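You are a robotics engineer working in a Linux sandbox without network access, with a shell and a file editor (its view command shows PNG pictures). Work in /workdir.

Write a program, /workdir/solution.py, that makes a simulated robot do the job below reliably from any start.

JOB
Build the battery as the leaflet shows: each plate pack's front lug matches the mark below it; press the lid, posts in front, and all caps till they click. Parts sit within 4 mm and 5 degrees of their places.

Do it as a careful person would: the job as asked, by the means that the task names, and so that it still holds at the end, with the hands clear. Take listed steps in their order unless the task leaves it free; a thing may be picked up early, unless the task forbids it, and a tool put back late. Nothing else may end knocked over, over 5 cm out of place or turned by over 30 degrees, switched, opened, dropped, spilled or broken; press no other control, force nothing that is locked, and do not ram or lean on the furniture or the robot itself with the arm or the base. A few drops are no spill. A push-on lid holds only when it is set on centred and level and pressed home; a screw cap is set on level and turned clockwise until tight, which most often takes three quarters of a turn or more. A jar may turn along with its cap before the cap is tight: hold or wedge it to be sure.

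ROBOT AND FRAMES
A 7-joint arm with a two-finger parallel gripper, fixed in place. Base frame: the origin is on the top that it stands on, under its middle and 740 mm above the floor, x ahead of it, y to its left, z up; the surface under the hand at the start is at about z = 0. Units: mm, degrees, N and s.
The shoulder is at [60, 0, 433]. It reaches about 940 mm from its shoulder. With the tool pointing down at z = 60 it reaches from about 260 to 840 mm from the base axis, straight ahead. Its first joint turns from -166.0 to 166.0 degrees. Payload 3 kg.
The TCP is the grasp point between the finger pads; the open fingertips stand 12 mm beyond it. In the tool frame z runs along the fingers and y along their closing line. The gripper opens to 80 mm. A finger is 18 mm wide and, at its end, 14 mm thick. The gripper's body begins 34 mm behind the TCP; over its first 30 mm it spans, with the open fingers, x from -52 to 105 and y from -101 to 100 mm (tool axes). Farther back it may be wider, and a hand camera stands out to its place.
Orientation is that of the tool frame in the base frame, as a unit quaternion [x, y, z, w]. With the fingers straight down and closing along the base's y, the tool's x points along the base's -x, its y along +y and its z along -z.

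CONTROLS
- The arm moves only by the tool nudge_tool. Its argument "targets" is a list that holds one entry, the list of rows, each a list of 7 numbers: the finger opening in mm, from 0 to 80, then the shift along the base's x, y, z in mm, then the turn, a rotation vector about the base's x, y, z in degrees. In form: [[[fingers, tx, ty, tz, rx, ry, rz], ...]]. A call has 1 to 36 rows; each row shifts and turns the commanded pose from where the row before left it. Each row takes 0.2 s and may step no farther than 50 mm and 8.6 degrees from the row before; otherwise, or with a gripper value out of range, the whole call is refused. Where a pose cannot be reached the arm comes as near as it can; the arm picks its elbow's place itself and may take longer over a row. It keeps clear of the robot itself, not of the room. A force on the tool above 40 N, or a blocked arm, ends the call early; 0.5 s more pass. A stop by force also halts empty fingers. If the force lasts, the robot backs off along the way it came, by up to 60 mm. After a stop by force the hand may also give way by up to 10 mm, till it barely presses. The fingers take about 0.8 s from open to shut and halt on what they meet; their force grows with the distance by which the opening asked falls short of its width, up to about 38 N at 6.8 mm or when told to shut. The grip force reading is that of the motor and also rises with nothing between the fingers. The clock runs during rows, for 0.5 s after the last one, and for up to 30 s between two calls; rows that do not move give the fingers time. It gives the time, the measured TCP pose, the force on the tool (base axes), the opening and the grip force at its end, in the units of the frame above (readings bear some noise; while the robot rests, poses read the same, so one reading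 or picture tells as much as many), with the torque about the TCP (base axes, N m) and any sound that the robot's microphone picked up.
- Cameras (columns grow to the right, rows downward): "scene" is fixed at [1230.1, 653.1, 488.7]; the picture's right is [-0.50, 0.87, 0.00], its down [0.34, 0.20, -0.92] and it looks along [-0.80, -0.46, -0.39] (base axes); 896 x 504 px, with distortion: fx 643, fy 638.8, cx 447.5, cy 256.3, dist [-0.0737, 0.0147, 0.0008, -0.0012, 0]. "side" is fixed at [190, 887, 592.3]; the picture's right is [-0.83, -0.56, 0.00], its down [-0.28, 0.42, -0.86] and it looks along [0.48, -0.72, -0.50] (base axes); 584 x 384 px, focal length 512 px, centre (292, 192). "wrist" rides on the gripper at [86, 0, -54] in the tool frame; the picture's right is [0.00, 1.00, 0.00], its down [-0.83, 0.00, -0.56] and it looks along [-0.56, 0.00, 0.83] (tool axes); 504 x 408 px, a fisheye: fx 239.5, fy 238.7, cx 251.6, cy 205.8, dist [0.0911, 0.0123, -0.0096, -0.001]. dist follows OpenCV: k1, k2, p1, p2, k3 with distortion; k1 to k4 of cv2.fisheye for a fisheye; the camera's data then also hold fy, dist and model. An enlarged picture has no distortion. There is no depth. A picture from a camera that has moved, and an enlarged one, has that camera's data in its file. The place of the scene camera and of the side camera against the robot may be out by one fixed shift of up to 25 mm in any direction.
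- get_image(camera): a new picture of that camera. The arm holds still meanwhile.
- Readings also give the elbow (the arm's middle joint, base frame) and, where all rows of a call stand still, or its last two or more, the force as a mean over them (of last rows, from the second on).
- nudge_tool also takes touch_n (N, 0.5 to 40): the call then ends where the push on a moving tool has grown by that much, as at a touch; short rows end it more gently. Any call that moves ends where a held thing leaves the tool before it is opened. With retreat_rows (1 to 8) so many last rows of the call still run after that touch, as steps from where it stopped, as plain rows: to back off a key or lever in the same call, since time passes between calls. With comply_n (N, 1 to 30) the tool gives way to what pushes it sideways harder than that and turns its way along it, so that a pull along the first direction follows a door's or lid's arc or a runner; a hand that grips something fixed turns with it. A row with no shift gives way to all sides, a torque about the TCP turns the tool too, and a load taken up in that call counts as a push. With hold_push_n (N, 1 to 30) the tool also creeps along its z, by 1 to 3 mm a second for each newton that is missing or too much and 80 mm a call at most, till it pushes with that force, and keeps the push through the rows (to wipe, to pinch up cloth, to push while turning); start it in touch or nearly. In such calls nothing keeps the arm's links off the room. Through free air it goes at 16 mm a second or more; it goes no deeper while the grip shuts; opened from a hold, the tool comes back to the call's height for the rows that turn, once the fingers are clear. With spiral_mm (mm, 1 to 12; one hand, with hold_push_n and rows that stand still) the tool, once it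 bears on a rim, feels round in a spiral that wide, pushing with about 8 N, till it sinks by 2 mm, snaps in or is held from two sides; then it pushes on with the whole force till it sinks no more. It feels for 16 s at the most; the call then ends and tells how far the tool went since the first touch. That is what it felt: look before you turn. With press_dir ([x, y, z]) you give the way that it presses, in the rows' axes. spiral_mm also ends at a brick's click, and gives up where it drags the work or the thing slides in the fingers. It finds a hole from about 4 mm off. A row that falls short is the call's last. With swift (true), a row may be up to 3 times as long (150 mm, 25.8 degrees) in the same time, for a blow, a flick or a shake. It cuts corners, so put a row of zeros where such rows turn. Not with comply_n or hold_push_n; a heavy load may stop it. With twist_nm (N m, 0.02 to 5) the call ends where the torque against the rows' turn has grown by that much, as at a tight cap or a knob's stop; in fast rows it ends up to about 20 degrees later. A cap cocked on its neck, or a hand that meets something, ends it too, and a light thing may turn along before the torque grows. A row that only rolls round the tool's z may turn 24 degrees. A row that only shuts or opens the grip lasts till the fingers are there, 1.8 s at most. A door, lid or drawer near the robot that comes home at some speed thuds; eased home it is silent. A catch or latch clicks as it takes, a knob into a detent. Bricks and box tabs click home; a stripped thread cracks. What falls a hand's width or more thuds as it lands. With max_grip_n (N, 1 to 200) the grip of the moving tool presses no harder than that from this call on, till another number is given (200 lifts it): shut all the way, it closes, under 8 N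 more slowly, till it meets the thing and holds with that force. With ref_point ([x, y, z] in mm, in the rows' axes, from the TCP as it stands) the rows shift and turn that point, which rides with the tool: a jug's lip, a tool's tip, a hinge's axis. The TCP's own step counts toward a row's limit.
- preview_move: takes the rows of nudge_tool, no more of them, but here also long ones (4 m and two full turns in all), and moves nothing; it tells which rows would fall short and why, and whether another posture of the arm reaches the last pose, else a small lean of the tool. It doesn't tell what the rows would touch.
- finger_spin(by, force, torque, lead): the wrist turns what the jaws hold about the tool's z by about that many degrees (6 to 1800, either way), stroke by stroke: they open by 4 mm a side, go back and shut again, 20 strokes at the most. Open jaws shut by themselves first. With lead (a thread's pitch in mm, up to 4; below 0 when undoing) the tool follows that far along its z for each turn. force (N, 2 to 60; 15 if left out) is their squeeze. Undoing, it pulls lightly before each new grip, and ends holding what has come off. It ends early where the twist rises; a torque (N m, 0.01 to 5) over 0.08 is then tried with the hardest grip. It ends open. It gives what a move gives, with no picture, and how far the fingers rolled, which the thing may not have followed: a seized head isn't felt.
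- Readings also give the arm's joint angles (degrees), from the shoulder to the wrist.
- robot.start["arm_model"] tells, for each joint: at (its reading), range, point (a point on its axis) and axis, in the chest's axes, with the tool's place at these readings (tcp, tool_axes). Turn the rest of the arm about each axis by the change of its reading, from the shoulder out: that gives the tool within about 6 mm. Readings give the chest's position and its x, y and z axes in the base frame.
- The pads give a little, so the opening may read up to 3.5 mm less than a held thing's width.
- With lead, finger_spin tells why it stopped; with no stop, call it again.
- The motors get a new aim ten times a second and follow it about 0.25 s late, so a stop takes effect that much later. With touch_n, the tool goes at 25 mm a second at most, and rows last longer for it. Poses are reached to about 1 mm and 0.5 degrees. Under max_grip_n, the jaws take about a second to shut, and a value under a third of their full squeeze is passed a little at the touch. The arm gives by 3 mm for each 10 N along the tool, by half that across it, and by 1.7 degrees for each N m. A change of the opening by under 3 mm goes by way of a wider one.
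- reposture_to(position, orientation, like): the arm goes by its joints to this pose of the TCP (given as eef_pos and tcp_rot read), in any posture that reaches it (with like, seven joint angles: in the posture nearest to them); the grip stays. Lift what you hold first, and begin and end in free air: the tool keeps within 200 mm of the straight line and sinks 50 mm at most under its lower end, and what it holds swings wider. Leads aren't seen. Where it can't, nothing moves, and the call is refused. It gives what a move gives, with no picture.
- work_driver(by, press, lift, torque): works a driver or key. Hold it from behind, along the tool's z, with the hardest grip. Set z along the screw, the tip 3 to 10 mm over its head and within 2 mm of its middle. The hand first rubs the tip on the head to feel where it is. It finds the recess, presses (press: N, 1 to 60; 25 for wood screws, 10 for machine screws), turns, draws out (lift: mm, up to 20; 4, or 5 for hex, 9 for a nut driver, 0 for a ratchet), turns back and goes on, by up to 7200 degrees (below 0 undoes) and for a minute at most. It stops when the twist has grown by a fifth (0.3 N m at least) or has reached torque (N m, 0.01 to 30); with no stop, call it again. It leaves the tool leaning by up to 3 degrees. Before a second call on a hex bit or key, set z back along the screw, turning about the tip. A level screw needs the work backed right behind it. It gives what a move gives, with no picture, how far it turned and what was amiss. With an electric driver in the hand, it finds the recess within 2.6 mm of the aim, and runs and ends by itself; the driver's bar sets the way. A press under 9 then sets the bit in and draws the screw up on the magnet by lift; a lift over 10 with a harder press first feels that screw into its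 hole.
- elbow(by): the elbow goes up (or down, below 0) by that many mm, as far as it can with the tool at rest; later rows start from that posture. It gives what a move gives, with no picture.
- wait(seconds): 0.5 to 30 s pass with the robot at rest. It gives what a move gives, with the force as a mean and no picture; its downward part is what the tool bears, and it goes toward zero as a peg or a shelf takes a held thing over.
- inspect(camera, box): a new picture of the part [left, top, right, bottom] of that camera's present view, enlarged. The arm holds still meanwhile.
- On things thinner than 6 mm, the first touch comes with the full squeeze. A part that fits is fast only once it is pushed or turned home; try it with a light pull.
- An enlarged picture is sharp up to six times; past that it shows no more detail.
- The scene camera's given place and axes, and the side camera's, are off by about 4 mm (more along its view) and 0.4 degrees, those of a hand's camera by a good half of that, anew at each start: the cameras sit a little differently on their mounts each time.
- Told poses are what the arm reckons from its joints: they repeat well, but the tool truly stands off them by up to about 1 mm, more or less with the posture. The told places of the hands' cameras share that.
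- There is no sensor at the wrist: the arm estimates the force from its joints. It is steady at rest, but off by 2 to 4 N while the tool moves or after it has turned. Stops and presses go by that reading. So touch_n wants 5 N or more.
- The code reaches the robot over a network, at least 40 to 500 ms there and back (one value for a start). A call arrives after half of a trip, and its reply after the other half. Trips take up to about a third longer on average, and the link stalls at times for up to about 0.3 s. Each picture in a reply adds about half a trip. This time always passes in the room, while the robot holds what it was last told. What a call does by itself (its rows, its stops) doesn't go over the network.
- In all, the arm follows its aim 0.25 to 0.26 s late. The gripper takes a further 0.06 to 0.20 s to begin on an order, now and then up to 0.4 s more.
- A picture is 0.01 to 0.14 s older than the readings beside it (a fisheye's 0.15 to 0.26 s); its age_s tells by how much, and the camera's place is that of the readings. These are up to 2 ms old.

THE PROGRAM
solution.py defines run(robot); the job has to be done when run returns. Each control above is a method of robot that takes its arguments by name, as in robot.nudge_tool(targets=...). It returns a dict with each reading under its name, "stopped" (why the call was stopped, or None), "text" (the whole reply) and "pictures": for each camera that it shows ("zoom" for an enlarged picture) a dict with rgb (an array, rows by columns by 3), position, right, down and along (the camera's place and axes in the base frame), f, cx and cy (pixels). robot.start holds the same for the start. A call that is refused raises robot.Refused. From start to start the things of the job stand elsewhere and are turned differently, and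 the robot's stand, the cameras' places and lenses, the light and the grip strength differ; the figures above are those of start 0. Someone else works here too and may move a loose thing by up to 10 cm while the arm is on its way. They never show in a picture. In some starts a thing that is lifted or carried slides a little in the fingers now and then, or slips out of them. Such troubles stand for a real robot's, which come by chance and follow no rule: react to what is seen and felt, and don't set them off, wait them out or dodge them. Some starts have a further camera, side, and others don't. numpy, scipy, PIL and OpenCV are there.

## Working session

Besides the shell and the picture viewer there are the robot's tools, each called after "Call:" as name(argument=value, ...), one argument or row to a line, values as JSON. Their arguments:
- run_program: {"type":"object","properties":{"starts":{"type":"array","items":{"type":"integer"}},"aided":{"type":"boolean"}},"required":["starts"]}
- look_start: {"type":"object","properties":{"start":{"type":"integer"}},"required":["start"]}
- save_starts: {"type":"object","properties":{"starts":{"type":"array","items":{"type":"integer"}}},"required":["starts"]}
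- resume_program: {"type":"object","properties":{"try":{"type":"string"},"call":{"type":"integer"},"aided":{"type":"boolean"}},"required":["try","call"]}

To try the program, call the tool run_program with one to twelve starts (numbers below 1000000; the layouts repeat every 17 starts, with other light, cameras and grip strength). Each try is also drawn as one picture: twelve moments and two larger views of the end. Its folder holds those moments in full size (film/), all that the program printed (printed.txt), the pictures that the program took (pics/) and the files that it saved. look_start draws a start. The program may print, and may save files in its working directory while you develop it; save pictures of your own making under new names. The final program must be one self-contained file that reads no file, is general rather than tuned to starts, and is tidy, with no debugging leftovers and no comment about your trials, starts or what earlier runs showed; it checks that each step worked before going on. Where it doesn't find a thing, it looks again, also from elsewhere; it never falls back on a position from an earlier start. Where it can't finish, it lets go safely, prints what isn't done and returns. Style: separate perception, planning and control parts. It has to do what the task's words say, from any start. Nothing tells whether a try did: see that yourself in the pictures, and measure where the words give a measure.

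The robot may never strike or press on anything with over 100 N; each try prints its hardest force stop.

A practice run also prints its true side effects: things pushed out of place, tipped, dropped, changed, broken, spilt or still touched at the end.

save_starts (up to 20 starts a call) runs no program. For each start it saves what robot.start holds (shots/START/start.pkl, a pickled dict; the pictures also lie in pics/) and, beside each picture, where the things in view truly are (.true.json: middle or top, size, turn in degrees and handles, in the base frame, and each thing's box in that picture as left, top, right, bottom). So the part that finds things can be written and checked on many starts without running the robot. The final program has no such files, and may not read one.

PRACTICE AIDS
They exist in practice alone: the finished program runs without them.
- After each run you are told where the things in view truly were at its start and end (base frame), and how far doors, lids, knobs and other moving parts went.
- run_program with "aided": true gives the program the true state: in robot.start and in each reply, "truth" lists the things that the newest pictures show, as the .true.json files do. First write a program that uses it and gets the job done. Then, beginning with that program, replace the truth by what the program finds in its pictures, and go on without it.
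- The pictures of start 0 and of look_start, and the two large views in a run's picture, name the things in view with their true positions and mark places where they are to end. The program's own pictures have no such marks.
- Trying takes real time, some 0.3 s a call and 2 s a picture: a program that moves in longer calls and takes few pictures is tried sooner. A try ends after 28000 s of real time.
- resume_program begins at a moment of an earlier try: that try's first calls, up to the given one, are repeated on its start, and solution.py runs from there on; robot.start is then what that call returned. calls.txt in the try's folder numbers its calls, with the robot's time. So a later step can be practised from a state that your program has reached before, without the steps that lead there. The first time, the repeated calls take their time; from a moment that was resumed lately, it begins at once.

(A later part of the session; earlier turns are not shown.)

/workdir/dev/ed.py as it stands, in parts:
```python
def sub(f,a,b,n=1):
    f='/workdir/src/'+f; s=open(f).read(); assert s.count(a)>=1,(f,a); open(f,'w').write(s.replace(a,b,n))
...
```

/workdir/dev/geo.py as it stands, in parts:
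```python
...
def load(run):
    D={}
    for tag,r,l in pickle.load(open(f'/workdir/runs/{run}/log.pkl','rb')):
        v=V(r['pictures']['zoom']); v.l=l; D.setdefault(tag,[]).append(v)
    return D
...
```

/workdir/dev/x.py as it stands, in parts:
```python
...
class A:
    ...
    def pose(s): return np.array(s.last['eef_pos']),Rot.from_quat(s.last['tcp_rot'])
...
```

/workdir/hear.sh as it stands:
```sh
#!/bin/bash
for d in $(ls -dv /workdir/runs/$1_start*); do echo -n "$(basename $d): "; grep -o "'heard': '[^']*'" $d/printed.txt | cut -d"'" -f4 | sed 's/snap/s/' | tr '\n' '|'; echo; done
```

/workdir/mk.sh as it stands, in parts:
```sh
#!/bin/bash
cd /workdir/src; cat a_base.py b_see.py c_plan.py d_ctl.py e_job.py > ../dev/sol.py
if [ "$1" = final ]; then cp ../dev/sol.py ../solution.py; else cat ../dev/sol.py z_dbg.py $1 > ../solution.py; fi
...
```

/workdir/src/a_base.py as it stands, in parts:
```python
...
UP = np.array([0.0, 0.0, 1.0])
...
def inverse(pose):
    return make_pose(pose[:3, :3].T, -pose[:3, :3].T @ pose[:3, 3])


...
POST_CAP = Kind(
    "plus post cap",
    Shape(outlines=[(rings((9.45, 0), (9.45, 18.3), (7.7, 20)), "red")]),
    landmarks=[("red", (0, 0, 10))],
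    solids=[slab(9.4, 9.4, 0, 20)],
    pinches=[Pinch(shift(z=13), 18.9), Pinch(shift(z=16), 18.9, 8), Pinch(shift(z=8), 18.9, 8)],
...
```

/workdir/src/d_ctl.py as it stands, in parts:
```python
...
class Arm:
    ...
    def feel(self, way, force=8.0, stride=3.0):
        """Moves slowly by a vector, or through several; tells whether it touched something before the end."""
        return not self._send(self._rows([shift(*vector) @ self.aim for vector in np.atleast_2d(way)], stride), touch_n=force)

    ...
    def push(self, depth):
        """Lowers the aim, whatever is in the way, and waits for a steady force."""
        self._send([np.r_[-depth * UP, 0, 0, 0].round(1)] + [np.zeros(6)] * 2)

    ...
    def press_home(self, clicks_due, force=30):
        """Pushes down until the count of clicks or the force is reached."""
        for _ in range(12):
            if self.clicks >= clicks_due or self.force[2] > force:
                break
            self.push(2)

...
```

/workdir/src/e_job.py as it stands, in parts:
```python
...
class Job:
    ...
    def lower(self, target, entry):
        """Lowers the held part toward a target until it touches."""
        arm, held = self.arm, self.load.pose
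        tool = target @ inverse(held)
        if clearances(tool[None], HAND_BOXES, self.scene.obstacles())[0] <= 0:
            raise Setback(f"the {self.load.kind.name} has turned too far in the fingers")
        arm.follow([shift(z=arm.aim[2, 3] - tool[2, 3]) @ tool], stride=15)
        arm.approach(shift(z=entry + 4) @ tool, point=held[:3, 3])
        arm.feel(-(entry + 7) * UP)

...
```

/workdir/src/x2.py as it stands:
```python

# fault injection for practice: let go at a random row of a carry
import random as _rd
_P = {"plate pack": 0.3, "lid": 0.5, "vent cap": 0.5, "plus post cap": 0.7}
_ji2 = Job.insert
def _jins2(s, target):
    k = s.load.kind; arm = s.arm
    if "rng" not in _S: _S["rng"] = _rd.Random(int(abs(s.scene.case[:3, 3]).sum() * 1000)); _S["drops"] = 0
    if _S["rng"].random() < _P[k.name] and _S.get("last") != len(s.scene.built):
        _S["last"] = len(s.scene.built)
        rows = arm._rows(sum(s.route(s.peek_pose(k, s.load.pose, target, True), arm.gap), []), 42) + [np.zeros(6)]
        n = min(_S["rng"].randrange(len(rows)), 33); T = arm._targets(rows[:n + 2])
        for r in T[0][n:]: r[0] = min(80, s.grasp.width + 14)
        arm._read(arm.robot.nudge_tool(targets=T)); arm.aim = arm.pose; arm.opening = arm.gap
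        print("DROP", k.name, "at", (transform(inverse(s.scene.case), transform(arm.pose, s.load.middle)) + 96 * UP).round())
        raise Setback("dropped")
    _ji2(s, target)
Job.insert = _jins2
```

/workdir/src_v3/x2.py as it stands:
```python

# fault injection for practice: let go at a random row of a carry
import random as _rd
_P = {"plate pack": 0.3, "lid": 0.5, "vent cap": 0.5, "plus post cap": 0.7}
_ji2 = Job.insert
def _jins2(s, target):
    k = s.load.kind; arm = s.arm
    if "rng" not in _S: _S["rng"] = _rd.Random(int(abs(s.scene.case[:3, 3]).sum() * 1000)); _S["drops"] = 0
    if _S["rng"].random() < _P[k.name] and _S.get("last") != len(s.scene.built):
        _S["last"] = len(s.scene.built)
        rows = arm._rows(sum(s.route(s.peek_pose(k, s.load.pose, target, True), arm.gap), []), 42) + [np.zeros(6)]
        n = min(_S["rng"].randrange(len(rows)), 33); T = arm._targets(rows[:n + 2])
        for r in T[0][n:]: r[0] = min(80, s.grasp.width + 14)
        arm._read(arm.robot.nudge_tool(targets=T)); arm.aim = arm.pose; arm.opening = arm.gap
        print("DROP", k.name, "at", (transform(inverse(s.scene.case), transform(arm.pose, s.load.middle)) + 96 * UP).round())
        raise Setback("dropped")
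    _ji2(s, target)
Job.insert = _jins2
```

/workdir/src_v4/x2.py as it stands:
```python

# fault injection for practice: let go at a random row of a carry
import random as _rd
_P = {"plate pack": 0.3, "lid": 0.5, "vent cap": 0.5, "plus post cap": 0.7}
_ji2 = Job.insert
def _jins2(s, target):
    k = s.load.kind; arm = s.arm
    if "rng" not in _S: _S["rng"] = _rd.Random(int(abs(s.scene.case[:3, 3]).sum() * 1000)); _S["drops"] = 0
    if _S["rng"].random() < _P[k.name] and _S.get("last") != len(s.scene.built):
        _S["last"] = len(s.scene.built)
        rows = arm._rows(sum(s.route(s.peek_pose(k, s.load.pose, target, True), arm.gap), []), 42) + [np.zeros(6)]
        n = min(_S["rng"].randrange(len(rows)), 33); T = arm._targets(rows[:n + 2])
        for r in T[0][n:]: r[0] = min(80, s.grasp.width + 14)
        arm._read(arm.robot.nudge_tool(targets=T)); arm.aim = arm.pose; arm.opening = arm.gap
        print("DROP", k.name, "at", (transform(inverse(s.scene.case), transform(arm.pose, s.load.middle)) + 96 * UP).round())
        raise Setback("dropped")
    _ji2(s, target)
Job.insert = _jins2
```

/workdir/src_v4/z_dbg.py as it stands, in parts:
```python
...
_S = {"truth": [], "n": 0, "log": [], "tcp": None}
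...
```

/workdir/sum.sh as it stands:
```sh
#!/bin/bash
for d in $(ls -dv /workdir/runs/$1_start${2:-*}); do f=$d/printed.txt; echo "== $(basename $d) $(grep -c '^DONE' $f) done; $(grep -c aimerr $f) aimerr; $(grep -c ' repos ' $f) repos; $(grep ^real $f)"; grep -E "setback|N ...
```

```bash
cd /workdir && f=runs/030_start49/printed.txt; n=$(grep -n "'pop" $f | cut -d: -f1); sed -n "$((n-9)),$((n+8))p" $f | sed -E 's/ q\[[^]]*\] e\[[^]]*\]//; s/ nudge//; s/  +/ /g' | cut -c1-200;  m=$(grep -n "DONE lid" $f | head -1| cut -d: -f1); sed -n "$((m-10)),$((m+8))p" $f | sed -E 's/ q\[[^]]*\] e\[[^]]*\]//; s/ nudge//; s/  +/ /g' | cut -c1-130; echo; for d in runs/030_start*; do f=$d/printed.txt; echo -n "$d lid: "; grep -m1 "'heard'" $f | grep -o 'F\[[^]]*\]' | tr '\n' ' '; n=$(grep -n "CHOSE.*post cap" $f | tail -1 | cut -d: -f1); tail -n +$n $f | grep -A6 TOUCH | awk '{print $7,$10}' | tr '\n' '|'; echo; done
```

```text
 #288 t525.2 n4 [534.4, 81.5, 36.4] F[-3.4, -1.8, -2.6] g28.6/0.0 
 #289 t527.2 n6 [535.0, 81.4, 18.6] F[-0.2, 0.7, -0.2] g28.6/0.0 
 #290 t528.4 n1 [535.0, 81.3, 18.6] F[0.5, -0.3, 0.2] g17.9/30.0 
 #291 t530.6 n7 [534.4, 81.6, 50.3] F[-1.3, 0.4, 0.4] g17.9/29.3 
 #292 t535.8 n20 [432.5, 239.0, 179.4] F[-0.7, 0.7, 1.7] g17.9/30.1 
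fit_held[89] @293 (0.0s) support 1.00 slide [ 0.01 -0.34 -0.53 0.01 -0.89 -0. ] plus post cap mid [432.9 239.4 171.3] yaw 90.2 tilt 0.8
fit_fixture[90] @293 (0.0s) support 0.84 moved [ 0.85 0.24 -0.14]
 #294 t537.7 n3 [432.5, 211.8, 179.0] F[1.0, 1.2, 1.1] g17.9/30.0 
 #295 t539.5 n5 [433.0, 211.5, 154.9] F[0.8, 2.2, -0.3] g17.9/30.1 
 #296 t541.9 n7 [432.8, 211.9, 139.0] F[-0.4, -2.4, -0.3] g17.9/30.3 stopped in row 7: TOUCH {'heard': 'pop'}
 #297 t543.3 n3 [433.0, 212.0, 138.8] F[0.8, -1.4, 5.9] g17.9/29.4 
 #298 t544.7 n3 [432.5, 212.1, 137.9] F[0.0, 0.3, 9.0] g17.9/29.6 {'heard': 'snap, snap'}
 #299 t546.1 n3 [432.5, 212.0, 137.9] F[3.6, 1.0, -0.4] g17.9/29.5 
 #300 t547.4 n1 [432.4, 212.0, 137.7] F[0.9, -0.7, -0.2] g28.0/0.0 
 #301 t549.4 n6 [432.8, 211.6, 162.7] F[-1.7, -0.2, 1.3] g28.0/0.0 
DONE plus post cap
 #302 t553.6 n13 [501.9, 250.9, 229.9] F[-0.8, 1.3, -0.1] g28.0/0.1 
 #303 t555.0 n1 [501.8, 250.9, 229.9] F[-1.2, 1.2, 0.4] g80.1/0.0 
 #153 t289.9 n5 [489.4, 244.4, 171.9] F[2.8, 0.6, 0.4] g27.7/29.7 
 #154 t291.7 n5 [489.4, 245.2, 142.5] F[0.9, 0.6, -1.2] g27.7/30.1 
 #155 t293.6 n5 [490.5, 244.8, 135.1] F[-0.8, 0.6, 1.4] g27.7/29.7 stopped in row 5: TOUCH 
 #156 t296.4 n10 [490.2, 244.9, 134.8] F[0.2, 0.1, 4.5] g27.7/29.8 
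 #157 t297.9 n3 [490.8, 245.2, 134.6] F[-3.1, -2.0, 7.8] g28.0/30.1 
 #158 t299.3 n3 [490.6, 245.4, 134.4] F[-3.8, -1.7, 11.9] g28.0/30.1 
 #159 t300.7 n3 [490.5, 244.8, 133.6] F[-4.2, -3.0, 16.5] g28.0/30.1 {'heard': 'snap'}
 #160 t302.1 n3 [490.5, 244.7, 133.6] F[0.3, 2.6, 1.2] g28.0/29.9 
 #161 t303.4 n1 [490.1, 244.6, 133.2] F[-1.2, -0.3, 2.6] g37.8/0.0 
 #162 t305.4 n6 [489.8, 244.8, 158.5] F[0.3, -0.6, -2.0] g37.8/0.1 
DONE lid
 #163 t310.7 n10 [448.8, 280.5, 316.5] F[-0.1, -1.3, -1.5] g37.8/0.1 
 #164 t312.1 n1 [448.9, 280.4, 316.4] F[-0.9, -1.8, -1.8] g80.1/0.1 
 #166 t315.6 n11 [591.6, 172.6, 316.5] F[-1.6, -1.7, -2.4] g80.1/0.1 
fit_resting[49] @167 (0.3s) views 2 support 0.80 lid mid [490.4 244.9 112.5] yaw 0.3 tilt 0.0
CHOSE[50] (0s) vent cap at [224. -16. 21.] tilt 0 to 0 w14.9 p[ 0. 0. 19.5] cost 0 take [693. 34. -4. -0. -0.] seat [443. 149. -3.
 #169 t320.4 n13 [713.6, 229.2, 196.0] F[1.8, -0.6, -1.7] g80.1/0.0 
 #170 t321.9 repos n0 [713.8, 229.1, 195.6] F[1.1, -0.3, -2.4] g80.1/0.1 
fit_resting[51] @171 (0.1s) views 1 support 1.00 vent cap mid [715.4 230.2 21. ] yaw 15.1 tilt 0.0

runs/030_start41 lid: F[-6.6, 2.1, 16.7] 138.4] 1.2]|138.2] 4.7]|138.0] 9.7]|136.9] 13.6]|137.0] 3.9]|135.9] 0.3]|161.9] -2.2]|
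runs/030_start42 lid: F[-3.4, -1.6, 20.4] 138.9] 1.6]|138.7] 4.8]|138.5] 8.1]|137.4] 9.7]|137.5] -0.6]|137.4] -1.0]|162.1] -2.6]|
runs/030_start43 lid: F[-4.3, -3.0, 15.2] 139.6] -0.3]|139.4] 3.6]|139.2] 7.9]|138.0] 10.8]|138.1] 2.7]|137.1] 0.8]|163.0] -0.7]|
runs/030_start46 lid: F[-4.3, -2.4, 16.7] 139.3] 1.0]|139.2] 4.0]|139.0] 8.2]|137.8] 10.8]|137.8] 2.8]|137.5] -0.5]|162.5] -2.4]|
runs/030_start47 lid: F[-5.8, -2.1, 23.2] 138.2] -0.9]|138.2] -2.9]|139.3] -1.8]|163.7] -0.6]| |230.6] 0.7]|229.5] -0.8]|
runs/030_start48 lid: F[-3.2, -2.2, 15.5] 140.7] 0.7]|140.5] 3.4]|139.5] 6.9]|139.2] 10.3]|138.9] 14.6]|138.5] 18.0]|138.6] 1.9]|
runs/030_start49 lid: F[-4.2, -3.0, 16.5] 139.0] -0.3]|138.8] 5.9]|137.9] 9.0]|137.9] -0.4]|137.7] -0.2]|162.7] 1.3]| |
runs/030_start50 lid: F[-5.2, -2.9, 18.8] 138.8] 0.0]|138.6] 4.2]|137.7] 7.8]|137.7] -0.1]|137.5] 0.3]|162.2] -2.2]| |
runs/030_start51 lid: F[-6.8, -3.8, 19.0] 139.3] 2.8]|139.2] 5.1]|139.0] 9.0]|137.9] 12.4]|138.0] 2.8]|137.8] 0.0]|162.5] -1.0]|
runs/030_start54 lid: F[-6.2, -3.6, 19.0] 139.5] 1.2]|139.4] 4.4]|139.2] 9.0]|137.9] 11.2]|137.9] 3.1]|137.2] -1.1]|162.4] -1.0]|
```

```bash
cd /workdir/dev && cat > e1.py <<'E'
from ed import *
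sub('e_job.py','''        arm, held = self.arm, self.load.pose
        tool = target @ inverse(held)''','''        arm, kind, held = self.arm, self.load.kind, self.load.pose
        tool = target @ inverse(held)''')
sub('e_job.py','f"the {self.load.kind.name} has turned too far','f"the {kind.name} has turned too far')
sub('e_job.py','arm.feel(-(entry + 7) * UP)','arm.feel(-(entry + 7) * UP, stride=1.2 if kind.clicks else 3)')
E
python3 e1.py; cd ..; cat >> src/x2.py <<'E'
_jf2 = Job.fasten
def _jfast2(s, part, due):
    if part.kind is POST_CAP and _S["rng"].random() < 0.5:
        s.arm.press_home(due); s.arm.push(s.arm.aim[2, 3] - s.arm.pose[2, 3]); s.arm.push(-5); s.arm.feel(-5 * UP, stride=1); print("DROP pulled")
    _jf2(s, part, due)
Job.fasten = _jfast2
E
./mk.sh x2.py
```

```text
(no output)
```

Call:
run_program(
  starts=[52,53,55,56,57,58,59,60,61,62],
  aided=true,
)

```text
start 52: the program ran to its end; ended at 1360 s after 696 calls; force stops 0; side effects: none; picture: runs/031_start52/film.png
truly, at the start (base frame, mm): plate pack middle [835.0, 105.0, 57.0], turned 180.0 degrees; plate pack middle [785.0, 105.0, 57.0], turned 180.0 degrees; plate pack middle [735.0, 105.0, 57.0], turned 180.0 degrees; plate pack middle [385.0, 105.0, 57.0], turned 0.0 degrees; plate pack middle [335.0, 105.0, 57.0], turned 0.0 degrees; plate pack middle [285.0, 105.0, 57.0], turned 0.0 degrees; battery lid middle [781.0, 306.0, 22.0], turned 149.0 degrees; vent cap middle [335.0, 260.0, 21.0], turned 180.0 degrees; vent cap middle [295.0, 260.0, 21.0], turned 180.0 degrees; vent cap middle [255.0, 260.0, 21.0], turned 180.0 degrees; vent cap middle [335.0, 220.0, 21.0], turned 180.0 degrees; vent cap middle [295.0, 220.0, 21.0], turned 180.0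 degrees; vent cap middle [255.0, 220.0, 21.0], turned 180.0 degrees; plus post cap middle [417.0, 209.0, 10.0], turned -171.0 degrees
truly, at the end (base frame, mm): plate pack middle [621.0, 205.0, 62.0], turned -180.0 degrees; plate pack middle [572.0, 207.0, 62.0], turned 180.0 degrees; plate pack middle [524.0, 204.0, 62.0], turned -180.0 degrees; plate pack middle [500.0, 205.0, 62.0], turned 0.0 degrees; plate pack middle [548.0, 205.0, 62.0], turned 0.0 degrees; plate pack middle [598.0, 205.0, 62.0], turned 0.0 degrees; battery lid middle [561.0, 205.0, 111.0], turned 180.0 degrees; vent cap middle [500.0, 205.0, 136.0], turned 165.0 degrees; vent cap middle [549.0, 205.0, 136.0], turned 165.0 degrees; vent cap middle [598.0, 205.0, 136.0], turned 162.0 degrees; vent cap middle [622.0, 205.0, 136.0], turned -121.0 degrees; vent cap middle [524.0, 205.0, 136.0], turned 165.0 degrees; vent cap middle [573.0, 205.0, 136.0], turned 165.0 degrees; plus post cap middle [619.0, 238.0, 129.0], turned 28.0 degrees; battery case middle [560.0, 205.0, 52.0], turned 180.0 degrees; leaflet middle [661.0, -141.0, 133.0], turned -174.0 degrees

start 53: the program ran to its end; ended at 2187 s after 1008 calls; force stops 0; side effects: none; picture: runs/031_start53/film.png
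truly, at the start (base frame, mm): plate pack middle [835.0, 105.0, 57.0], turned 180.0 degrees; plate pack middle [785.0, 105.0, 57.0], turned 180.0 degrees; plate pack middle [735.0, 105.0, 57.0], turned 180.0 degrees; plate pack middle [385.0, 105.0, 57.0], turned 0.0 degrees; plate pack middle [335.0, 105.0, 57.0], turned 0.0 degrees; plate pack middle [285.0, 105.0, 57.0], turned 0.0 degrees; battery lid middle [746.0, 340.0, 22.0], turned -92.0 degrees; vent cap middle [335.0, 260.0, 21.0], turned 180.0 degrees; vent cap middle [295.0, 260.0, 21.0], turned 180.0 degrees; vent cap middle [255.0, 260.0, 21.0], turned 180.0 degrees; vent cap middle [335.0, 220.0, 21.0], turned 180.0 degrees; vent cap middle [295.0, 220.0, 21.0], turned 180.0 degrees; vent cap middle [255.0, 220.0, 21.0], turned 180.0 degrees; plus post cap middle [540.0, 377.0, 10.0], turned -26.0 degrees; leaflet middle [599.0, -145.0, 133.0], turned 176.0 degrees; battery case middle [560.0, 205.0, 52.0], turned 180.0 degrees
truly, at the end (base frame, mm): plate pack middle [622.0, 205.0, 62.0], turned -180.0 degrees; plate pack middle [573.0, 205.0, 62.0], turned -180.0 degrees; plate pack middle [524.0, 205.0, 62.0], turned -180.0 degrees; plate pack middle [500.0, 205.0, 62.0], turned 0.0 degrees; plate pack middle [548.0, 205.0, 62.0], turned 0.0 degrees; plate pack middle [597.0, 205.0, 62.0], turned 0.0 degrees; battery lid middle [561.0, 205.0, 111.0], turned -180.0 degrees; vent cap middle [500.0, 205.0, 136.0], turned 165.0 degrees; vent cap middle [598.0, 205.0, 136.0], turned 139.0 degrees; vent cap middle [573.0, 205.0, 136.0], turned -19.0 degrees; vent cap middle [622.0, 205.0, 136.0], turned 116.0 degrees; vent cap middle [549.0, 205.0, 136.0], turned -154.0 degrees; vent cap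 middle [524.0, 205.0, 136.0], turned 164.0 degrees; plus post cap middle [604.0, 247.0, 129.0], turned -15.0 degrees; battery case middle [560.0, 205.0, 52.0], turned -180.0 degrees; leaflet middle [599.0, -145.0, 133.0], turned 176.0 degrees

start 55: the program ran to its end; ended at 906 s after 476 calls; force stops 0; side effects: none; picture: runs/031_start55/film.png
truly, at the start (base frame, mm): plate pack middle [835.0, 105.0, 57.0], turned 180.0 degrees; plate pack middle [785.0, 105.0, 57.0], turned 180.0 degrees; plate pack middle [735.0, 105.0, 57.0], turned 180.0 degrees; plate pack middle [385.0, 105.0, 57.0], turned 0.0 degrees; plate pack middle [335.0, 105.0, 57.0], turned 0.0 degrees; plate pack middle [285.0, 105.0, 57.0], turned 0.0 degrees; battery lid middle [781.0, 274.0, 22.0], turned -53.0 degrees; vent cap middle [335.0, 260.0, 21.0], turned 180.0 degrees; vent cap middle [295.0, 260.0, 21.0], turned 180.0 degrees; vent cap middle [255.0, 260.0, 21.0], turned 180.0 degrees; vent cap middle [335.0, 220.0, 21.0], turned 180.0 degrees; vent cap middle [295.0, 220.0, 21.0], turned 180.0 degrees; vent cap middle [255.0, 220.0, 21.0], turned 180.0 degrees; plus post cap middle [442.0, 333.0, 10.0], turned 105.0 degrees; battery case middle [560.0, 205.0, 52.0], turned 180.0 degrees; leaflet middle [571.0, -99.0, 133.0], turned 175.0 degrees
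truly, at the end (base frame, mm): plate pack middle [621.0, 205.0, 62.0], turned 180.0 degrees; plate pack middle [572.0, 205.0, 62.0], turned -180.0 degrees; plate pack middle [523.0, 205.0, 62.0], turned 180.0 degrees; plate pack middle [500.0, 205.0, 62.0], turned 0.0 degrees; plate pack middle [548.0, 205.0, 62.0], turned 0.0 degrees; plate pack middle [597.0, 205.0, 62.0], turned 0.0 degrees; battery lid middle [560.0, 205.0, 112.0], turned 180.0 degrees; vent cap middle [450.0, 192.0, 8.0], turned 165.0 degrees; vent cap middle [548.0, 205.0, 136.0], turned 164.0 degrees; vent cap middle [572.0, 205.0, 136.0], turned 150.0 degrees; vent cap middle [499.0, 205.0, 136.0], turned 103.0 degrees; vent cap middle [523.0, 205.0, 136.0], turned 165.0 degrees; vent cap middle [597.0, 205.0, 136.0], turned -37.0 degrees; plus post cap middle [442.0, 333.0, 10.0], turned 105.0 degrees; battery case middle [560.0, 205.0, 52.0], turned 180.0 degrees; leaflet middle [571.0, -99.0, 133.0], turned 175.0 degrees

start 56: the program ran to its end; ended at 1033 s after 602 calls; force stops 0; side effects: none; picture: runs/031_start56/film.png
truly, at the start (base frame, mm): plate pack middle [835.0, 105.0, 57.0], turned 180.0 degrees; plate pack middle [785.0, 105.0, 57.0], turned 180.0 degrees; plate pack middle [735.0, 105.0, 57.0], turned 180.0 degrees; plate pack middle [385.0, 105.0, 57.0], turned 0.0 degrees; plate pack middle [335.0, 105.0, 57.0], turned 0.0 degrees; plate pack middle [285.0, 105.0, 57.0], turned 0.0 degrees; battery lid middle [774.0, 270.0, 22.0], turned 80.0 degrees; vent cap middle [335.0, 260.0, 21.0], turned 180.0 degrees; vent cap middle [295.0, 260.0, 21.0], turned 180.0 degrees; vent cap middle [255.0, 260.0, 21.0], turned 180.0 degrees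; vent cap middle [335.0, 220.0, 21.0], turned 180.0 degrees; vent cap middle [295.0, 220.0, 21.0], turned 180.0 degrees; vent cap middle [255.0, 220.0, 21.0], turned 180.0 degrees; plus post cap middle [489.0, 324.0, 10.0], turned -137.0 degrees; leaflet middle [580.0, -98.0, 133.0], turned -175.0 degrees
truly, at the end (base frame, mm): plate pack middle [622.0, 205.0, 62.0], turned -180.0 degrees; plate pack middle [573.0, 205.0, 62.0], turned -180.0 degrees; plate pack middle [524.0, 205.0, 62.0], turned 180.0 degrees; plate pack middle [500.0, 206.0, 62.0], turned 0.0 degrees; plate pack middle [548.0, 206.0, 62.0], turned 0.0 degrees; plate pack middle [598.0, 206.0, 62.0], turned 0.0 degrees; battery lid middle [561.0, 206.0, 112.0], turned 180.0 degrees; vent cap middle [524.0, 206.0, 136.0], turned 165.0 degrees; vent cap middle [573.0, 206.0, 136.0], turned 71.0 degrees; vent cap middle [597.0, 206.0, 136.0], turned 121.0 degrees; vent cap middle [499.0, 206.0, 136.0], turned 165.0 degrees; vent cap middle [548.0, 206.0, 136.0], turned 164.0 degrees; vent cap middle [622.0, 206.0, 136.0], turned 4.0 degrees; plus post cap middle [619.0, 239.0, 130.0], turned 28.0 degrees; battery case middle [560.0, 205.0, 52.0], turned 180.0 degrees; leaflet middle [580.0, -98.0, 133.0], turned -175.0 degrees

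start 57: the program ran to its end; ended at 817 s after 399 calls; force stops 0; side effects: none; picture: runs/031_start57/film.png
truly, at the start (base frame, mm): plate pack middle [835.0, 105.0, 57.0], turned 180.0 degrees; plate pack middle [785.0, 105.0, 57.0], turned 180.0 degrees; plate pack middle [735.0, 105.0, 57.0], turned 180.0 degrees; plate pack middle [385.0, 105.0, 57.0], turned 0.0 degrees; plate pack middle [335.0, 105.0, 57.0], turned 0.0 degrees; plate pack middle [285.0, 105.0, 57.0], turned 0.0 degrees; battery lid middle [797.0, 338.0, 22.0], turned 38.0 degrees; vent cap middle [335.0, 260.0, 21.0], turned 180.0 degrees; vent cap middle [295.0, 260.0, 21.0], turned 180.0 degrees; vent cap middle [255.0, 260.0, 21.0], turned 180.0 degrees; vent cap middle [335.0, 220.0, 21.0], turned 180.0 degrees; vent cap middle [295.0, 220.0, 21.0], turned 180.0 degrees; vent cap middle [255.0, 220.0, 21.0], turned 180.0 degrees; plus post cap middle [464.0, 340.0, 10.0], turned 168.0 degrees; battery case middle [560.0, 205.0, 52.0], turned 180.0 degrees
truly, at the end (base frame, mm): plate pack middle [622.0, 205.0, 62.0], turned 180.0 degrees; plate pack middle [573.0, 206.0, 62.0], turned -180.0 degrees; plate pack middle [524.0, 205.0, 62.0], turned 180.0 degrees; plate pack middle [500.0, 206.0, 62.0], turned 0.0 degrees; plate pack middle [549.0, 205.0, 62.0], turned 0.0 degrees; plate pack middle [597.0, 206.0, 62.0], turned 0.0 degrees; battery lid middle [560.0, 205.0, 112.0], turned 180.0 degrees; vent cap middle [499.0, 205.0, 136.0], turned 165.0 degrees; vent cap middle [548.0, 205.0, 136.0], turned 165.0 degrees; vent cap middle [597.0, 205.0, 136.0], turned 150.0 degrees; vent cap middle [452.0, 235.0, 7.0], turned -178.0 degrees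; vent cap middle [524.0, 205.0, 136.0], turned 165.0 degrees; vent cap middle [573.0, 205.0, 136.0], turned 165.0 degrees; plus post cap middle [464.0, 340.0, 10.0], turned 168.0 degrees; battery case middle [560.0, 205.0, 52.0], turned 180.0 degrees; leaflet middle [613.0, -153.0, 133.0], turned 178.0 degrees

start 58: the program ran to its end; ended at 837 s after 433 calls; force stops 0; side effects: none; picture: runs/031_start58/film.png
truly, at the start (base frame, mm): plate pack middle [630.0, -481.0, 57.0], turned 135.0 degrees; plate pack middle [594.0, -445.0, 57.0], turned 135.0 degrees; plate pack middle [559.0, -410.0, 57.0], turned 135.0 degrees; plate pack middle [311.0, -163.0, 57.0], turned -45.0 degrees; plate pack middle [276.0, -127.0, 57.0], turned -45.0 degrees; plate pack middle [240.0, -92.0, 57.0], turned -45.0 degrees; battery lid middle [837.0, -302.0, 22.0], turned -59.0 degrees; vent cap middle [385.0, -18.0, 21.0], turned 135.0 degrees; vent cap middle [357.0, 11.0, 21.0], turned 135.0 degrees; vent cap middle [329.0, 39.0, 21.0], turned 135.0 degrees; vent cap middle [357.0, -46.0, 21.0], turned 135.0 degrees; vent cap middle [329.0, -18.0, 21.0], turned 135.0 degrees; vent cap middle [301.0, 11.0, 21.0], turned 135.0 degrees; plus post cap middle [523.0, -110.0, 10.0], turned 145.0 degrees; leaflet middle [384.0, -487.0, 133.0], turned 133.0 degrees
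truly, at the end (base frame, mm): plate pack middle [548.0, -258.0, 62.0], turned 135.0 degrees; plate pack middle [513.0, -224.0, 62.0], turned 135.0 degrees; plate pack middle [479.0, -190.0, 62.0], turned 135.0 degrees; plate pack middle [462.0, -173.0, 62.0], turned -45.0 degrees; plate pack middle [496.0, -207.0, 62.0], turned -45.0 degrees; plate pack middle [363.0, -263.0, 10.0], turned -155.0 degrees; battery lid middle [837.0, -302.0, 22.0], turned -59.0 degrees; vent cap middle [385.0, -18.0, 21.0], turned 135.0 degrees; vent cap middle [357.0, 11.0, 21.0], turned 135.0 degrees; vent cap middle [329.0, 39.0, 21.0], turned 135.0 degrees; vent cap middle [357.0, -46.0, 21.0], turned 135.0 degrees; vent cap middle [329.0, -18.0, 21.0], turned 135.0 degrees; vent cap middle [301.0, 11.0, 21.0], turned 135.0 degrees; plus post cap middle [523.0, -110.0, 10.0], turned 145.0 degrees; battery case middle [506.0, -215.0, 52.0], turned 135.0 degrees; leaflet middle [364.0, -516.0, 133.0], turned 142.0 degrees

start 59: the program ran to its end; ended at 1291 s after 676 calls; force stops 0; side effects: none; picture: runs/031_start59/film.png
truly, at the start (base frame, mm): plate pack middle [835.0, 105.0, 57.0], turned 180.0 degrees; plate pack middle [785.0, 105.0, 57.0], turned 180.0 degrees; plate pack middle [735.0, 105.0, 57.0], turned 180.0 degrees; plate pack middle [385.0, 105.0, 57.0], turned 0.0 degrees; plate pack middle [335.0, 105.0, 57.0], turned 0.0 degrees; plate pack middle [285.0, 105.0, 57.0], turned 0.0 degrees; battery lid middle [762.0, 355.0, 22.0], turned 116.0 degrees; vent cap middle [335.0, 260.0, 21.0], turned 180.0 degrees; vent cap middle [295.0, 260.0, 21.0], turned 180.0 degrees; vent cap middle [255.0, 260.0, 21.0], turned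 180.0 degrees; vent cap middle [335.0, 220.0, 21.0], turned 180.0 degrees; vent cap middle [295.0, 220.0, 21.0], turned 180.0 degrees; vent cap middle [255.0, 220.0, 21.0], turned 180.0 degrees; plus post cap middle [426.0, 213.0, 10.0], turned 30.0 degrees; battery case middle [560.0, 205.0, 52.0], turned 180.0 degrees; leaflet middle [540.0, -146.0, 133.0], turned -177.0 degrees
truly, at the end (base frame, mm): plate pack middle [622.0, 206.0, 62.0], turned 180.0 degrees; plate pack middle [524.0, 205.0, 62.0], turned 180.0 degrees; plate pack middle [572.0, 204.0, 62.0], turned 180.0 degrees; plate pack middle [500.0, 205.0, 62.0], turned 0.0 degrees; plate pack middle [548.0, 206.0, 62.0], turned 0.0 degrees; plate pack middle [597.0, 205.0, 62.0], turned 0.0 degrees; battery lid middle [561.0, 206.0, 111.0], turned 180.0 degrees; vent cap middle [524.0, 206.0, 136.0], turned 165.0 degrees; vent cap middle [573.0, 206.0, 136.0], turned 165.0 degrees; vent cap middle [622.0, 206.0, 136.0], turned 72.0 degrees; vent cap middle [500.0, 206.0, 136.0], turned 165.0 degrees; vent cap middle [549.0, 206.0, 136.0], turned 165.0 degrees; vent cap middle [598.0, 206.0, 136.0], turned -151.0 degrees; plus post cap middle [619.0, 239.0, 129.0], turned 136.0 degrees; battery case middle [560.0, 205.0, 52.0], turned 180.0 degrees; leaflet middle [540.0, -146.0, 133.0], turned -177.0 degrees

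start 60: the program ran to its end; ended at 1093 s after 608 calls; force stops 0; side effects: none; picture: runs/031_start60/film.png
truly, at the start (base frame, mm): plate pack middle [835.0, 105.0, 57.0], turned 180.0 degrees; plate pack middle [785.0, 105.0, 57.0], turned 180.0 degrees; plate pack middle [735.0, 105.0, 57.0], turned 180.0 degrees; plate pack middle [385.0, 105.0, 57.0], turned 0.0 degrees; plate pack middle [335.0, 105.0, 57.0], turned 0.0 degrees; plate pack middle [285.0, 105.0, 57.0], turned 0.0 degrees; battery lid middle [810.0, 343.0, 22.0], turned -27.0 degrees; vent cap middle [335.0, 260.0, 21.0], turned 180.0 degrees; vent cap middle [295.0, 260.0, 21.0], turned 180.0 degrees; vent cap middle [255.0, 260.0, 21.0], turned 180.0 degrees; vent cap middle [335.0, 220.0, 21.0], turned 180.0 degrees; vent cap middle [295.0, 220.0, 21.0], turned 180.0 degrees; vent cap middle [255.0, 220.0, 21.0], turned 180.0 degrees; plus post cap middle [404.0, 312.0, 10.0], turned 151.0 degrees; leaflet middle [497.0, -84.0, 133.0], turned -178.0 degrees
truly, at the end (base frame, mm): plate pack middle [621.0, 205.0, 62.0], turned -180.0 degrees; plate pack middle [573.0, 205.0, 62.0], turned -180.0 degrees; plate pack middle [525.0, 205.0, 62.0], turned 180.0 degrees; plate pack middle [499.0, 205.0, 62.0], turned 0.0 degrees; plate pack middle [548.0, 207.0, 62.0], turned 0.0 degrees; plate pack middle [597.0, 205.0, 62.0], turned 0.0 degrees; battery lid middle [561.0, 206.0, 111.0], turned -180.0 degrees; vent cap middle [598.0, 206.0, 136.0], turned -37.0 degrees; vent cap middle [549.0, 206.0, 136.0], turned 165.0 degrees; vent cap middle [622.0, 206.0, 136.0], turned -2.0 degrees; vent cap middle [500.0, 206.0, 136.0], turned 165.0 degrees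; vent cap middle [524.0, 206.0, 136.0], turned 165.0 degrees; vent cap middle [573.0, 206.0, 136.0], turned 165.0 degrees; plus post cap middle [619.0, 239.0, 130.0], turned -119.0 degrees; battery case middle [560.0, 205.0, 52.0], turned 180.0 degrees; leaflet middle [497.0, -84.0, 133.0], turned -178.0 degrees

start 61: the program ran to its end; ended at 1222 s after 596 calls; force stops 0; side effects: none; picture: runs/031_start61/film.png
truly, at the start (base frame, mm): plate pack middle [5.0, -785.0, 57.0], turned 90.0 degrees; plate pack middle [5.0, -735.0, 57.0], turned 90.0 degrees; plate pack middle [5.0, -685.0, 57.0], turned 90.0 degrees; plate pack middle [5.0, -335.0, 57.0], turned -90.0 degrees; plate pack middle [5.0, -285.0, 57.0], turned -90.0 degrees; plate pack middle [5.0, -235.0, 57.0], turned -90.0 degrees; battery lid middle [153.0, -803.0, 22.0], turned 11.0 degrees; vent cap middle [160.0, -285.0, 21.0], turned 90.0 degrees; vent cap middle [160.0, -245.0, 21.0], turned 90.0 degrees; vent cap middle [160.0, -205.0, 21.0], turned 90.0 degrees; vent cap middle [120.0, -285.0, 21.0], turned 90.0 degrees; vent cap middle [120.0, -245.0, 21.0], turned 90.0 degrees; vent cap middle [120.0, -205.0, 21.0], turned 90.0 degrees; plus post cap middle [241.0, -529.0, 10.0], turned 86.0 degrees; battery case middle [105.0, -510.0, 52.0], turned 90.0 degrees; leaflet middle [-211.0, -631.0, 133.0], turned 82.0 degrees
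truly, at the end (base frame, mm): plate pack middle [104.0, -572.0, 62.0], turned 90.0 degrees; plate pack middle [105.0, -522.0, 62.0], turned 90.0 degrees; plate pack middle [104.0, -474.0, 62.0], turned 90.0 degrees; plate pack middle [105.0, -450.0, 62.0], turned -90.0 degrees; plate pack middle [104.0, -498.0, 62.0], turned -90.0 degrees; battery lid middle [105.0, -511.0, 112.0], turned 90.0 degrees; vent cap middle [105.0, -474.0, 136.0], turned 75.0 degrees; vent cap middle [105.0, -523.0, 136.0], turned 60.0 degrees; vent cap middle [105.0, -572.0, 136.0], turned -92.0 degrees; vent cap middle [105.0, -449.0, 136.0], turned 75.0 degrees; vent cap middle [105.0, -498.0, 136.0], turned 60.0 degrees; vent cap middle [105.0, -547.0, 136.0], turned 47.0 degrees; plus post cap middle [138.0, -569.0, 129.0], turned -135.0 degrees; battery case middle [105.0, -511.0, 52.0], turned 90.0 degrees; leaflet middle [-211.0, -631.0, 133.0], turned 82.0 degrees

start 62: the program ran to its end; ended at 416 s after 250 calls; force stops 0; side effects: none; picture: runs/031_start62/film.png
truly, at the start (base frame, mm): plate pack middle [105.0, -785.0, 57.0], turned 90.0 degrees; plate pack middle [105.0, -735.0, 57.0], turned 90.0 degrees; plate pack middle [105.0, -685.0, 57.0], turned 90.0 degrees; plate pack middle [105.0, -335.0, 57.0], turned -90.0 degrees; plate pack middle [105.0, -285.0, 57.0], turned -90.0 degrees; plate pack middle [105.0, -235.0, 57.0], turned -90.0 degrees; battery lid middle [274.0, -716.0, 22.0], turned 90.0 degrees; vent cap middle [260.0, -285.0, 21.0], turned 90.0 degrees; vent cap middle [260.0, -245.0, 21.0], turned 90.0 degrees; vent cap middle [260.0, -205.0, 21.0], turned 90.0 degrees; vent cap middle [220.0, -285.0, 21.0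], turned 90.0 degrees; vent cap middle [220.0, -245.0, 21.0], turned 90.0 degrees; vent cap middle [220.0, -205.0, 21.0], turned 90.0 degrees; plus post cap middle [330.0, -458.0, 10.0], turned -21.0 degrees; battery case middle [205.0, -510.0, 52.0], turned 90.0 degrees
truly, at the end (base frame, mm): plate pack middle [204.0, -571.0, 62.0], turned 90.0 degrees; plate pack middle [205.0, -523.0, 62.0], turned 90.0 degrees; plate pack middle [204.0, -473.0, 62.0], turned 90.0 degrees; plate pack middle [204.0, -450.0, 62.0], turned -90.0 degrees; plate pack middle [-23.0, -456.0, 46.0], turned -96.0 degrees; plate pack middle [205.0, -497.0, 62.0], turned -90.0 degrees; battery lid middle [274.0, -716.0, 22.0], turned 90.0 degrees; vent cap middle [260.0, -285.0, 21.0], turned 90.0 degrees; vent cap middle [260.0, -245.0, 21.0], turned 90.0 degrees; vent cap middle [260.0, -205.0, 21.0], turned 90.0 degrees; vent cap middle [220.0, -285.0, 21.0], turned 90.0 degrees; vent cap middle [220.0, -245.0, 21.0], turned 90.0 degrees; vent cap middle [220.0, -205.0, 21.0], turned 90.0 degrees; plus post cap middle [330.0, -458.0, 10.0], turned -21.0 degrees; battery case middle [205.0, -510.0, 52.0], turned 90.0 degrees; leaflet middle [-164.0, -558.0, 133.0], turned 90.0 degrees
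```

```bash
cd /workdir && W=120 H=60 ./sum.sh 031 | grep -v -E "setback: dropped|fit_fallen|CHOSE"; ./hear.sh 031
```

```text
== 031_start52 12 done; 5 aimerr; 31 repos; real 1058 cpu 138
 #43 t81.5 n13 [523.8, 204.3, 193.5] F[0.1, -0.6, -0.4] g0.0/15.4 stopped in row 9: the held thing left the tool; 
setback: the arm was stopped on its way
DROP plate pack at [-12. -0. 179.]
 #108 t230.8 n7 [835.3, 104.7, 136.1] F[0.2, -0.2, -1.8] g0.0/18.6 stopped in row 7: the held thing left the tool; 
DROP plate pack at [-115. 17. 182.]
DROP vent cap at [116. 5. 170.]
NOPLAN[63] (2s) vent cap at [124. 20. 9.] tilt 92 to 128
NOPLAN[69] (1s) vent cap at [124. 20. 9.] tilt 92 to 128
NOPLAN[75] (1s) vent cap at [124. 20. 9.] tilt 92 to 128
NOPLAN[81] (1s) vent cap at [124. 20. 9.] tilt 92 to 128
NOPLAN[87] (0s) vent cap at [124. 20. 9.] tilt 92 to 128
DROP vent cap at [305. -55. 130.]
NOPLAN[95] (0s) vent cap at [124. 20. 9.] tilt 92 to 128
NOPLAN[101] (0s) vent cap at [124. 20. 9.] tilt 92 to 128
 #425 t848.2 n13 [438.9, 211.7, 183.8] F[0.1, -0.8, -3.2] g9.9/0.4 stopped in row 8: the held thing left the tool; 
setback: the arm was stopped on its way
setback: the vent cap slipped out
 #467 t936.3 n20 [441.8, 375.7, 185.0] F[-0.4, 1.1, -1.0] g0.0/18.5 stopped in row 19: the held thing left the tool; 
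setback: the arm was stopped on its way
DROP vent cap at [ 295. -115. 189.]
DROP plus post cap at [-11. -11. 177.]
== 031_start53 13 done; 3 aimerr; 54 repos; real 1540 cpu 298
DROP plate pack at [-71. 37. 177.]
DROP plate pack at [-61. 0. 178.]
 #225 t533.2 n21 [358.4, 403.7, 212.2] F[0.3, 1.8, -1.3] g0.0/34.0 stopped in row 13: the held thing left the tool; 
setback: the arm was stopped on its way
 #290 t688.1 n26 [481.3, 341.1, 228.8] F[1.0, 0.6, -2.4] g0.0/34.2 stopped in row 12: the held thing left the tool; 
setback: the arm was stopped on its way
DROP vent cap at [ 61. 28. 172.]
NOPLAN[99] (2s) vent cap at [210. 27. 9.] tilt 89 to -40
NOPLAN[105] (1s) vent cap at [210. 27. 9.] tilt 89 to -40
DROP vent cap at [ 36. 28. 180.]
NOPLAN[111] (1s) vent cap at [210. 27. 9.] tilt 89 to -40
NOPLAN[117] (1s) vent cap at [210. 27. 9.] tilt 89 to -40
DROP vent cap at [ 36. 29. 181.]
NOPLAN[123] (1s) vent cap at [123. -45. 9.] tilt 89 to 28
NOPLAN[124] (1s) vent cap at [210. 27. 9.] tilt 89 to -40
NOPLAN[130] (1s) vent cap at [123. -45. 9.] tilt 89 to 28
NOPLAN[131] (1s) vent cap at [210. 27. 9.] tilt 89 to -40
DROP vent cap at [-13. 28. 173.]
NOPLAN[137] (1s) vent cap at [-25. 36. 127.] tilt 89 to -164
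NOPLAN[138] (1s) vent cap at [123. -45. 9.] tilt 89 to 28
NOPLAN[139] (1s) vent cap at [210. 27. 9.] tilt 89 to -40
NOPLAN[144] (1s) vent cap at [123. -45. 9.] tilt 89 to 28
NOPLAN[145] (1s) vent cap at [210. 27. 9.] tilt 89 to -40
NOPLAN[151] (1s) vent cap at [123. -45. 9.] tilt 89 to 28
NOPLAN[152] (0s) vent cap at [210. 27. 9.] tilt 89 to -40
NOPLAN[157] (0s) vent cap at [210. 27. 9.] tilt 89 to -40
DROP vent cap at [-56. 19. 187.]
== 031_start55 12 done; 0 aimerr; 18 repos; real 767 cpu 114
DROP plate pack at [175. 101. 151.]
DROP plate pack at [270. 99. 151.]
DROP vent cap at [ 61. 27. 173.]
DROP vent cap at [154. -36. 181.]
NOPLAN[76] (1s) vent cap at [110. 13. 8.] tilt 89 to 74
NOPLAN[82] (1s) vent cap at [110. 13. 8.] tilt 89 to 74
NOPLAN[88] (1s) vent cap at [110. 13. 8.] tilt 89 to 74
DROP vent cap at [ 15. 14. 181.]
NOPLAN[94] (1s) vent cap at [ 52. -22. 133.] tilt 102 to -176
NOPLAN[95] (1s) vent cap at [110. 13. 8.] tilt 89 to 74
NOPLAN[101] (1s) vent cap at [ 52. -22. 133.] tilt 102 to -176
NOPLAN[102] (0s) vent cap at [110. 13. 8.] tilt 89 to 74
NOPLAN[107] (1s) vent cap at [110. 13. 8.] tilt 89 to 74
NOPLAN[113] (0s) vent cap at [110. 13. 8.] tilt 89 to 74
NOPLAN[114] (0s) vent cap at [110. 13. 8.] tilt 89 to 74
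SHOVE False by [0. 0. 0.] turn 0 (4s)
setback: no vent cap is in sight and within reach
NOPLAN[116] (0s) vent cap at [110. 13. 8.] tilt 89 to 74
NOPLAN[117] (0s) vent cap at [110. 13. 8.] tilt 89 to 74
SHOVE False by [0. 0. 0.] turn 0 (3s)
setback: no vent cap is in sight and within reach
NOPLAN[119] (0s) vent cap at [110. 13. 8.] tilt 89 to 74
NOPLAN[120] (0s) vent cap at [110. 13. 8.] tilt 89 to 74
SHOVE False by [0. 0. 0.] turn 0 (3s)
setback: no vent cap is in sight and within reach
Not done, because no vent cap is in sight and within reach. Still to fit: 1 x vent cap, 1 x plus post cap.
== 031_start56 14 done; 0 aimerr; 24 repos; real 908 cpu 111
DROP plate pack at [175. 99. 151.]
DROP plate pack at [135. 48. 182.]
DROP vent cap at [265. -55. 117.]
DROP vent cap at [127. -30. 180.]
NOPLAN[91] (1s) vent cap at [157. -3. 8.] tilt 90 to 86
NOPLAN[97] (0s) vent cap at [157. -3. 8.] tilt 90 to 86
DROP vent cap at [ 88. -113. 195.]
DROP pulled
== 031_start57 12 done; 0 aimerr; 17 repos; real 660 cpu 76
DROP plate pack at [-93. 26. 182.]
DROP lid at [-209. -120. 158.]
DROP vent cap at [144. -3. 168.]
NOPLAN[66] (2s) vent cap at [108. -29. 7.] tilt 90 to -88
NOPLAN[72] (1s) vent cap at [108. -29. 7.] tilt 90 to -88
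NOPLAN[78] (1s) vent cap at [108. -29. 7.] tilt 90 to -88
NOPLAN[84] (1s) vent cap at [108. -29. 7.] tilt 90 to -88
NOPLAN[90] (0s) vent cap at [108. -29. 7.] tilt 90 to -88
NOPLAN[96] (0s) vent cap at [108. -29. 7.] tilt 90 to -88
NOPLAN[97] (0s) vent cap at [108. -29. 7.] tilt 90 to -88
SHOVE False by [0. 0. 0.] turn 0 (3s)
setback: no vent cap is in sight and within reach
NOPLAN[99] (0s) vent cap at [108. -29. 7.] tilt 90 to -88
NOPLAN[100] (0s) vent cap at [108. -29. 7.] tilt 90 to -88
SHOVE False by [0. 0. 0.] turn 0 (3s)
setback: no vent cap is in sight and within reach
NOPLAN[102] (0s) vent cap at [108. -29. 7.] tilt 90 to -88
NOPLAN[103] (0s) vent cap at [108. -29. 7.] tilt 90 to -88
SHOVE False by [0. 0. 0.] turn 0 (3s)
setback: no vent cap is in sight and within reach
Not done, because no vent cap is in sight and within reach. Still to fit: 1 x vent cap, 1 x plus post cap.
== 031_start58 4 done; 4 aimerr; 33 repos; real 833 cpu 193
DROP plate pack at [ 37. 0. 178.]
DROP plate pack at [-12. -0. 179.]
setback: the plate pack has turned too far in the fingers
DROP plate pack at [127. 63. 182.]
DROP plate pack at [ -9. 9. 182.]
setback: no plate pack is in sight and within reach
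Not done, because no plate pack is in sight and within reach. Still to fit: 1 x plate pack, 1 x lid, 6 x vent cap, 1 x p
== 031_start59 14 done; 2 aimerr; 30 repos; real 1077 cpu 162
DROP plate pack at [ 10. 7. 178.]
NOPLAN[14] (0s) plate pack at [-201. -15. 9.] tilt 90 to 32
DROP plate pack at [ 82. 22. 182.]
DROP lid at [-111. -56. 156.]
DROP vent cap at [271. -32. 180.]
DROP vent cap at [284. -58. 180.]
DROP pulled
== 031_start60 13 done; 0 aimerr; 23 repos; real 965 cpu 140
DROP plate pack at [128. 63. 182.]
DROP plate pack at [ 12. -0. 179.]
DROP vent cap at [153. -37. 181.]
NOPLAN[66] (5s) vent cap at [120. -32. 9.] tilt 90 to -20
NOPLAN[72] (5s) vent cap at [120. -32. 9.] tilt 90 to -20
NOPLAN[78] (5s) vent cap at [120. -32. 9.] tilt 90 to -20
NOPLAN[84] (4s) vent cap at [120. -32. 9.] tilt 90 to -20
DROP vent cap at [ 37. -19. 181.]
NOPLAN[91] (0s) vent cap at [171. 33. 9.] tilt 86 to 131
setback: the vent cap is not where it was
NOPLAN[97] (0s) vent cap at [171. 33. 9.] tilt 86 to 131
NOPLAN[103] (0s) vent cap at [171. 33. 9.] tilt 86 to 131
NOPLAN[104] (0s) vent cap at [171. 33. 9.] tilt 86 to 131
SHOVE True by [ 42. -10. 0.] turn 70 (4s)
NOPLAN[107] (0s) vent cap at [190. 34. 8.] tilt 90 to 162
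DROP pulled
== 031_start61 14 done; 0 aimerr; 28 repos; real 966 cpu 142
 #70 t132.6 n13 [105.5, -570.3, 227.8] F[0.4, -0.7, -1.3] g0.0/20.0 stopped in row 13: the held thing left the tool; 
setback: the arm was stopped on its way
DROP lid at [-296. -49. 110.]
DROP vent cap at [249. -19. 180.]
DROP vent cap at [202. -61. 181.]
DROP plus post cap at [-42. -77. 177.]
== 031_start62 5 done; 0 aimerr; 11 repos; real 381 cpu 40
DROP plate pack at [ 12. -0. 179.]
setback: no plate pack is in sight and within reach
Not done, because no plate pack is in sight and within reach. Still to fit: 1 x plate pack, 1 x lid, 6 x vent cap, 1 x p
031_start52: s|thud|s|s|s|s|s|thud|thud|s|thud|s|pop|pop|s|s|
031_start53: thud|thud|thud|thud|s|thud|s|thud|s|thud|s|s|s|thud|s, pop|s|
031_start55: s|s|thud|s|s|s|s|
031_start56: thud|s|s|s|s|s|thud|s|thud|s|s|pop|s|
031_start57: thud|thud|s|thud|s|s|s|s|s|
031_start58: thud|
031_start59: thud|thud|s|s|s|s|s|thud|s|thud|s|s|pop|s|
031_start60: thud|s|s|thud|s|s|s|thud|s|s|s|pop|pop|s|s|
031_start61: thud|s|s|s|s|s|thud|s|thud|s|thud|s|
031_start62: 
```

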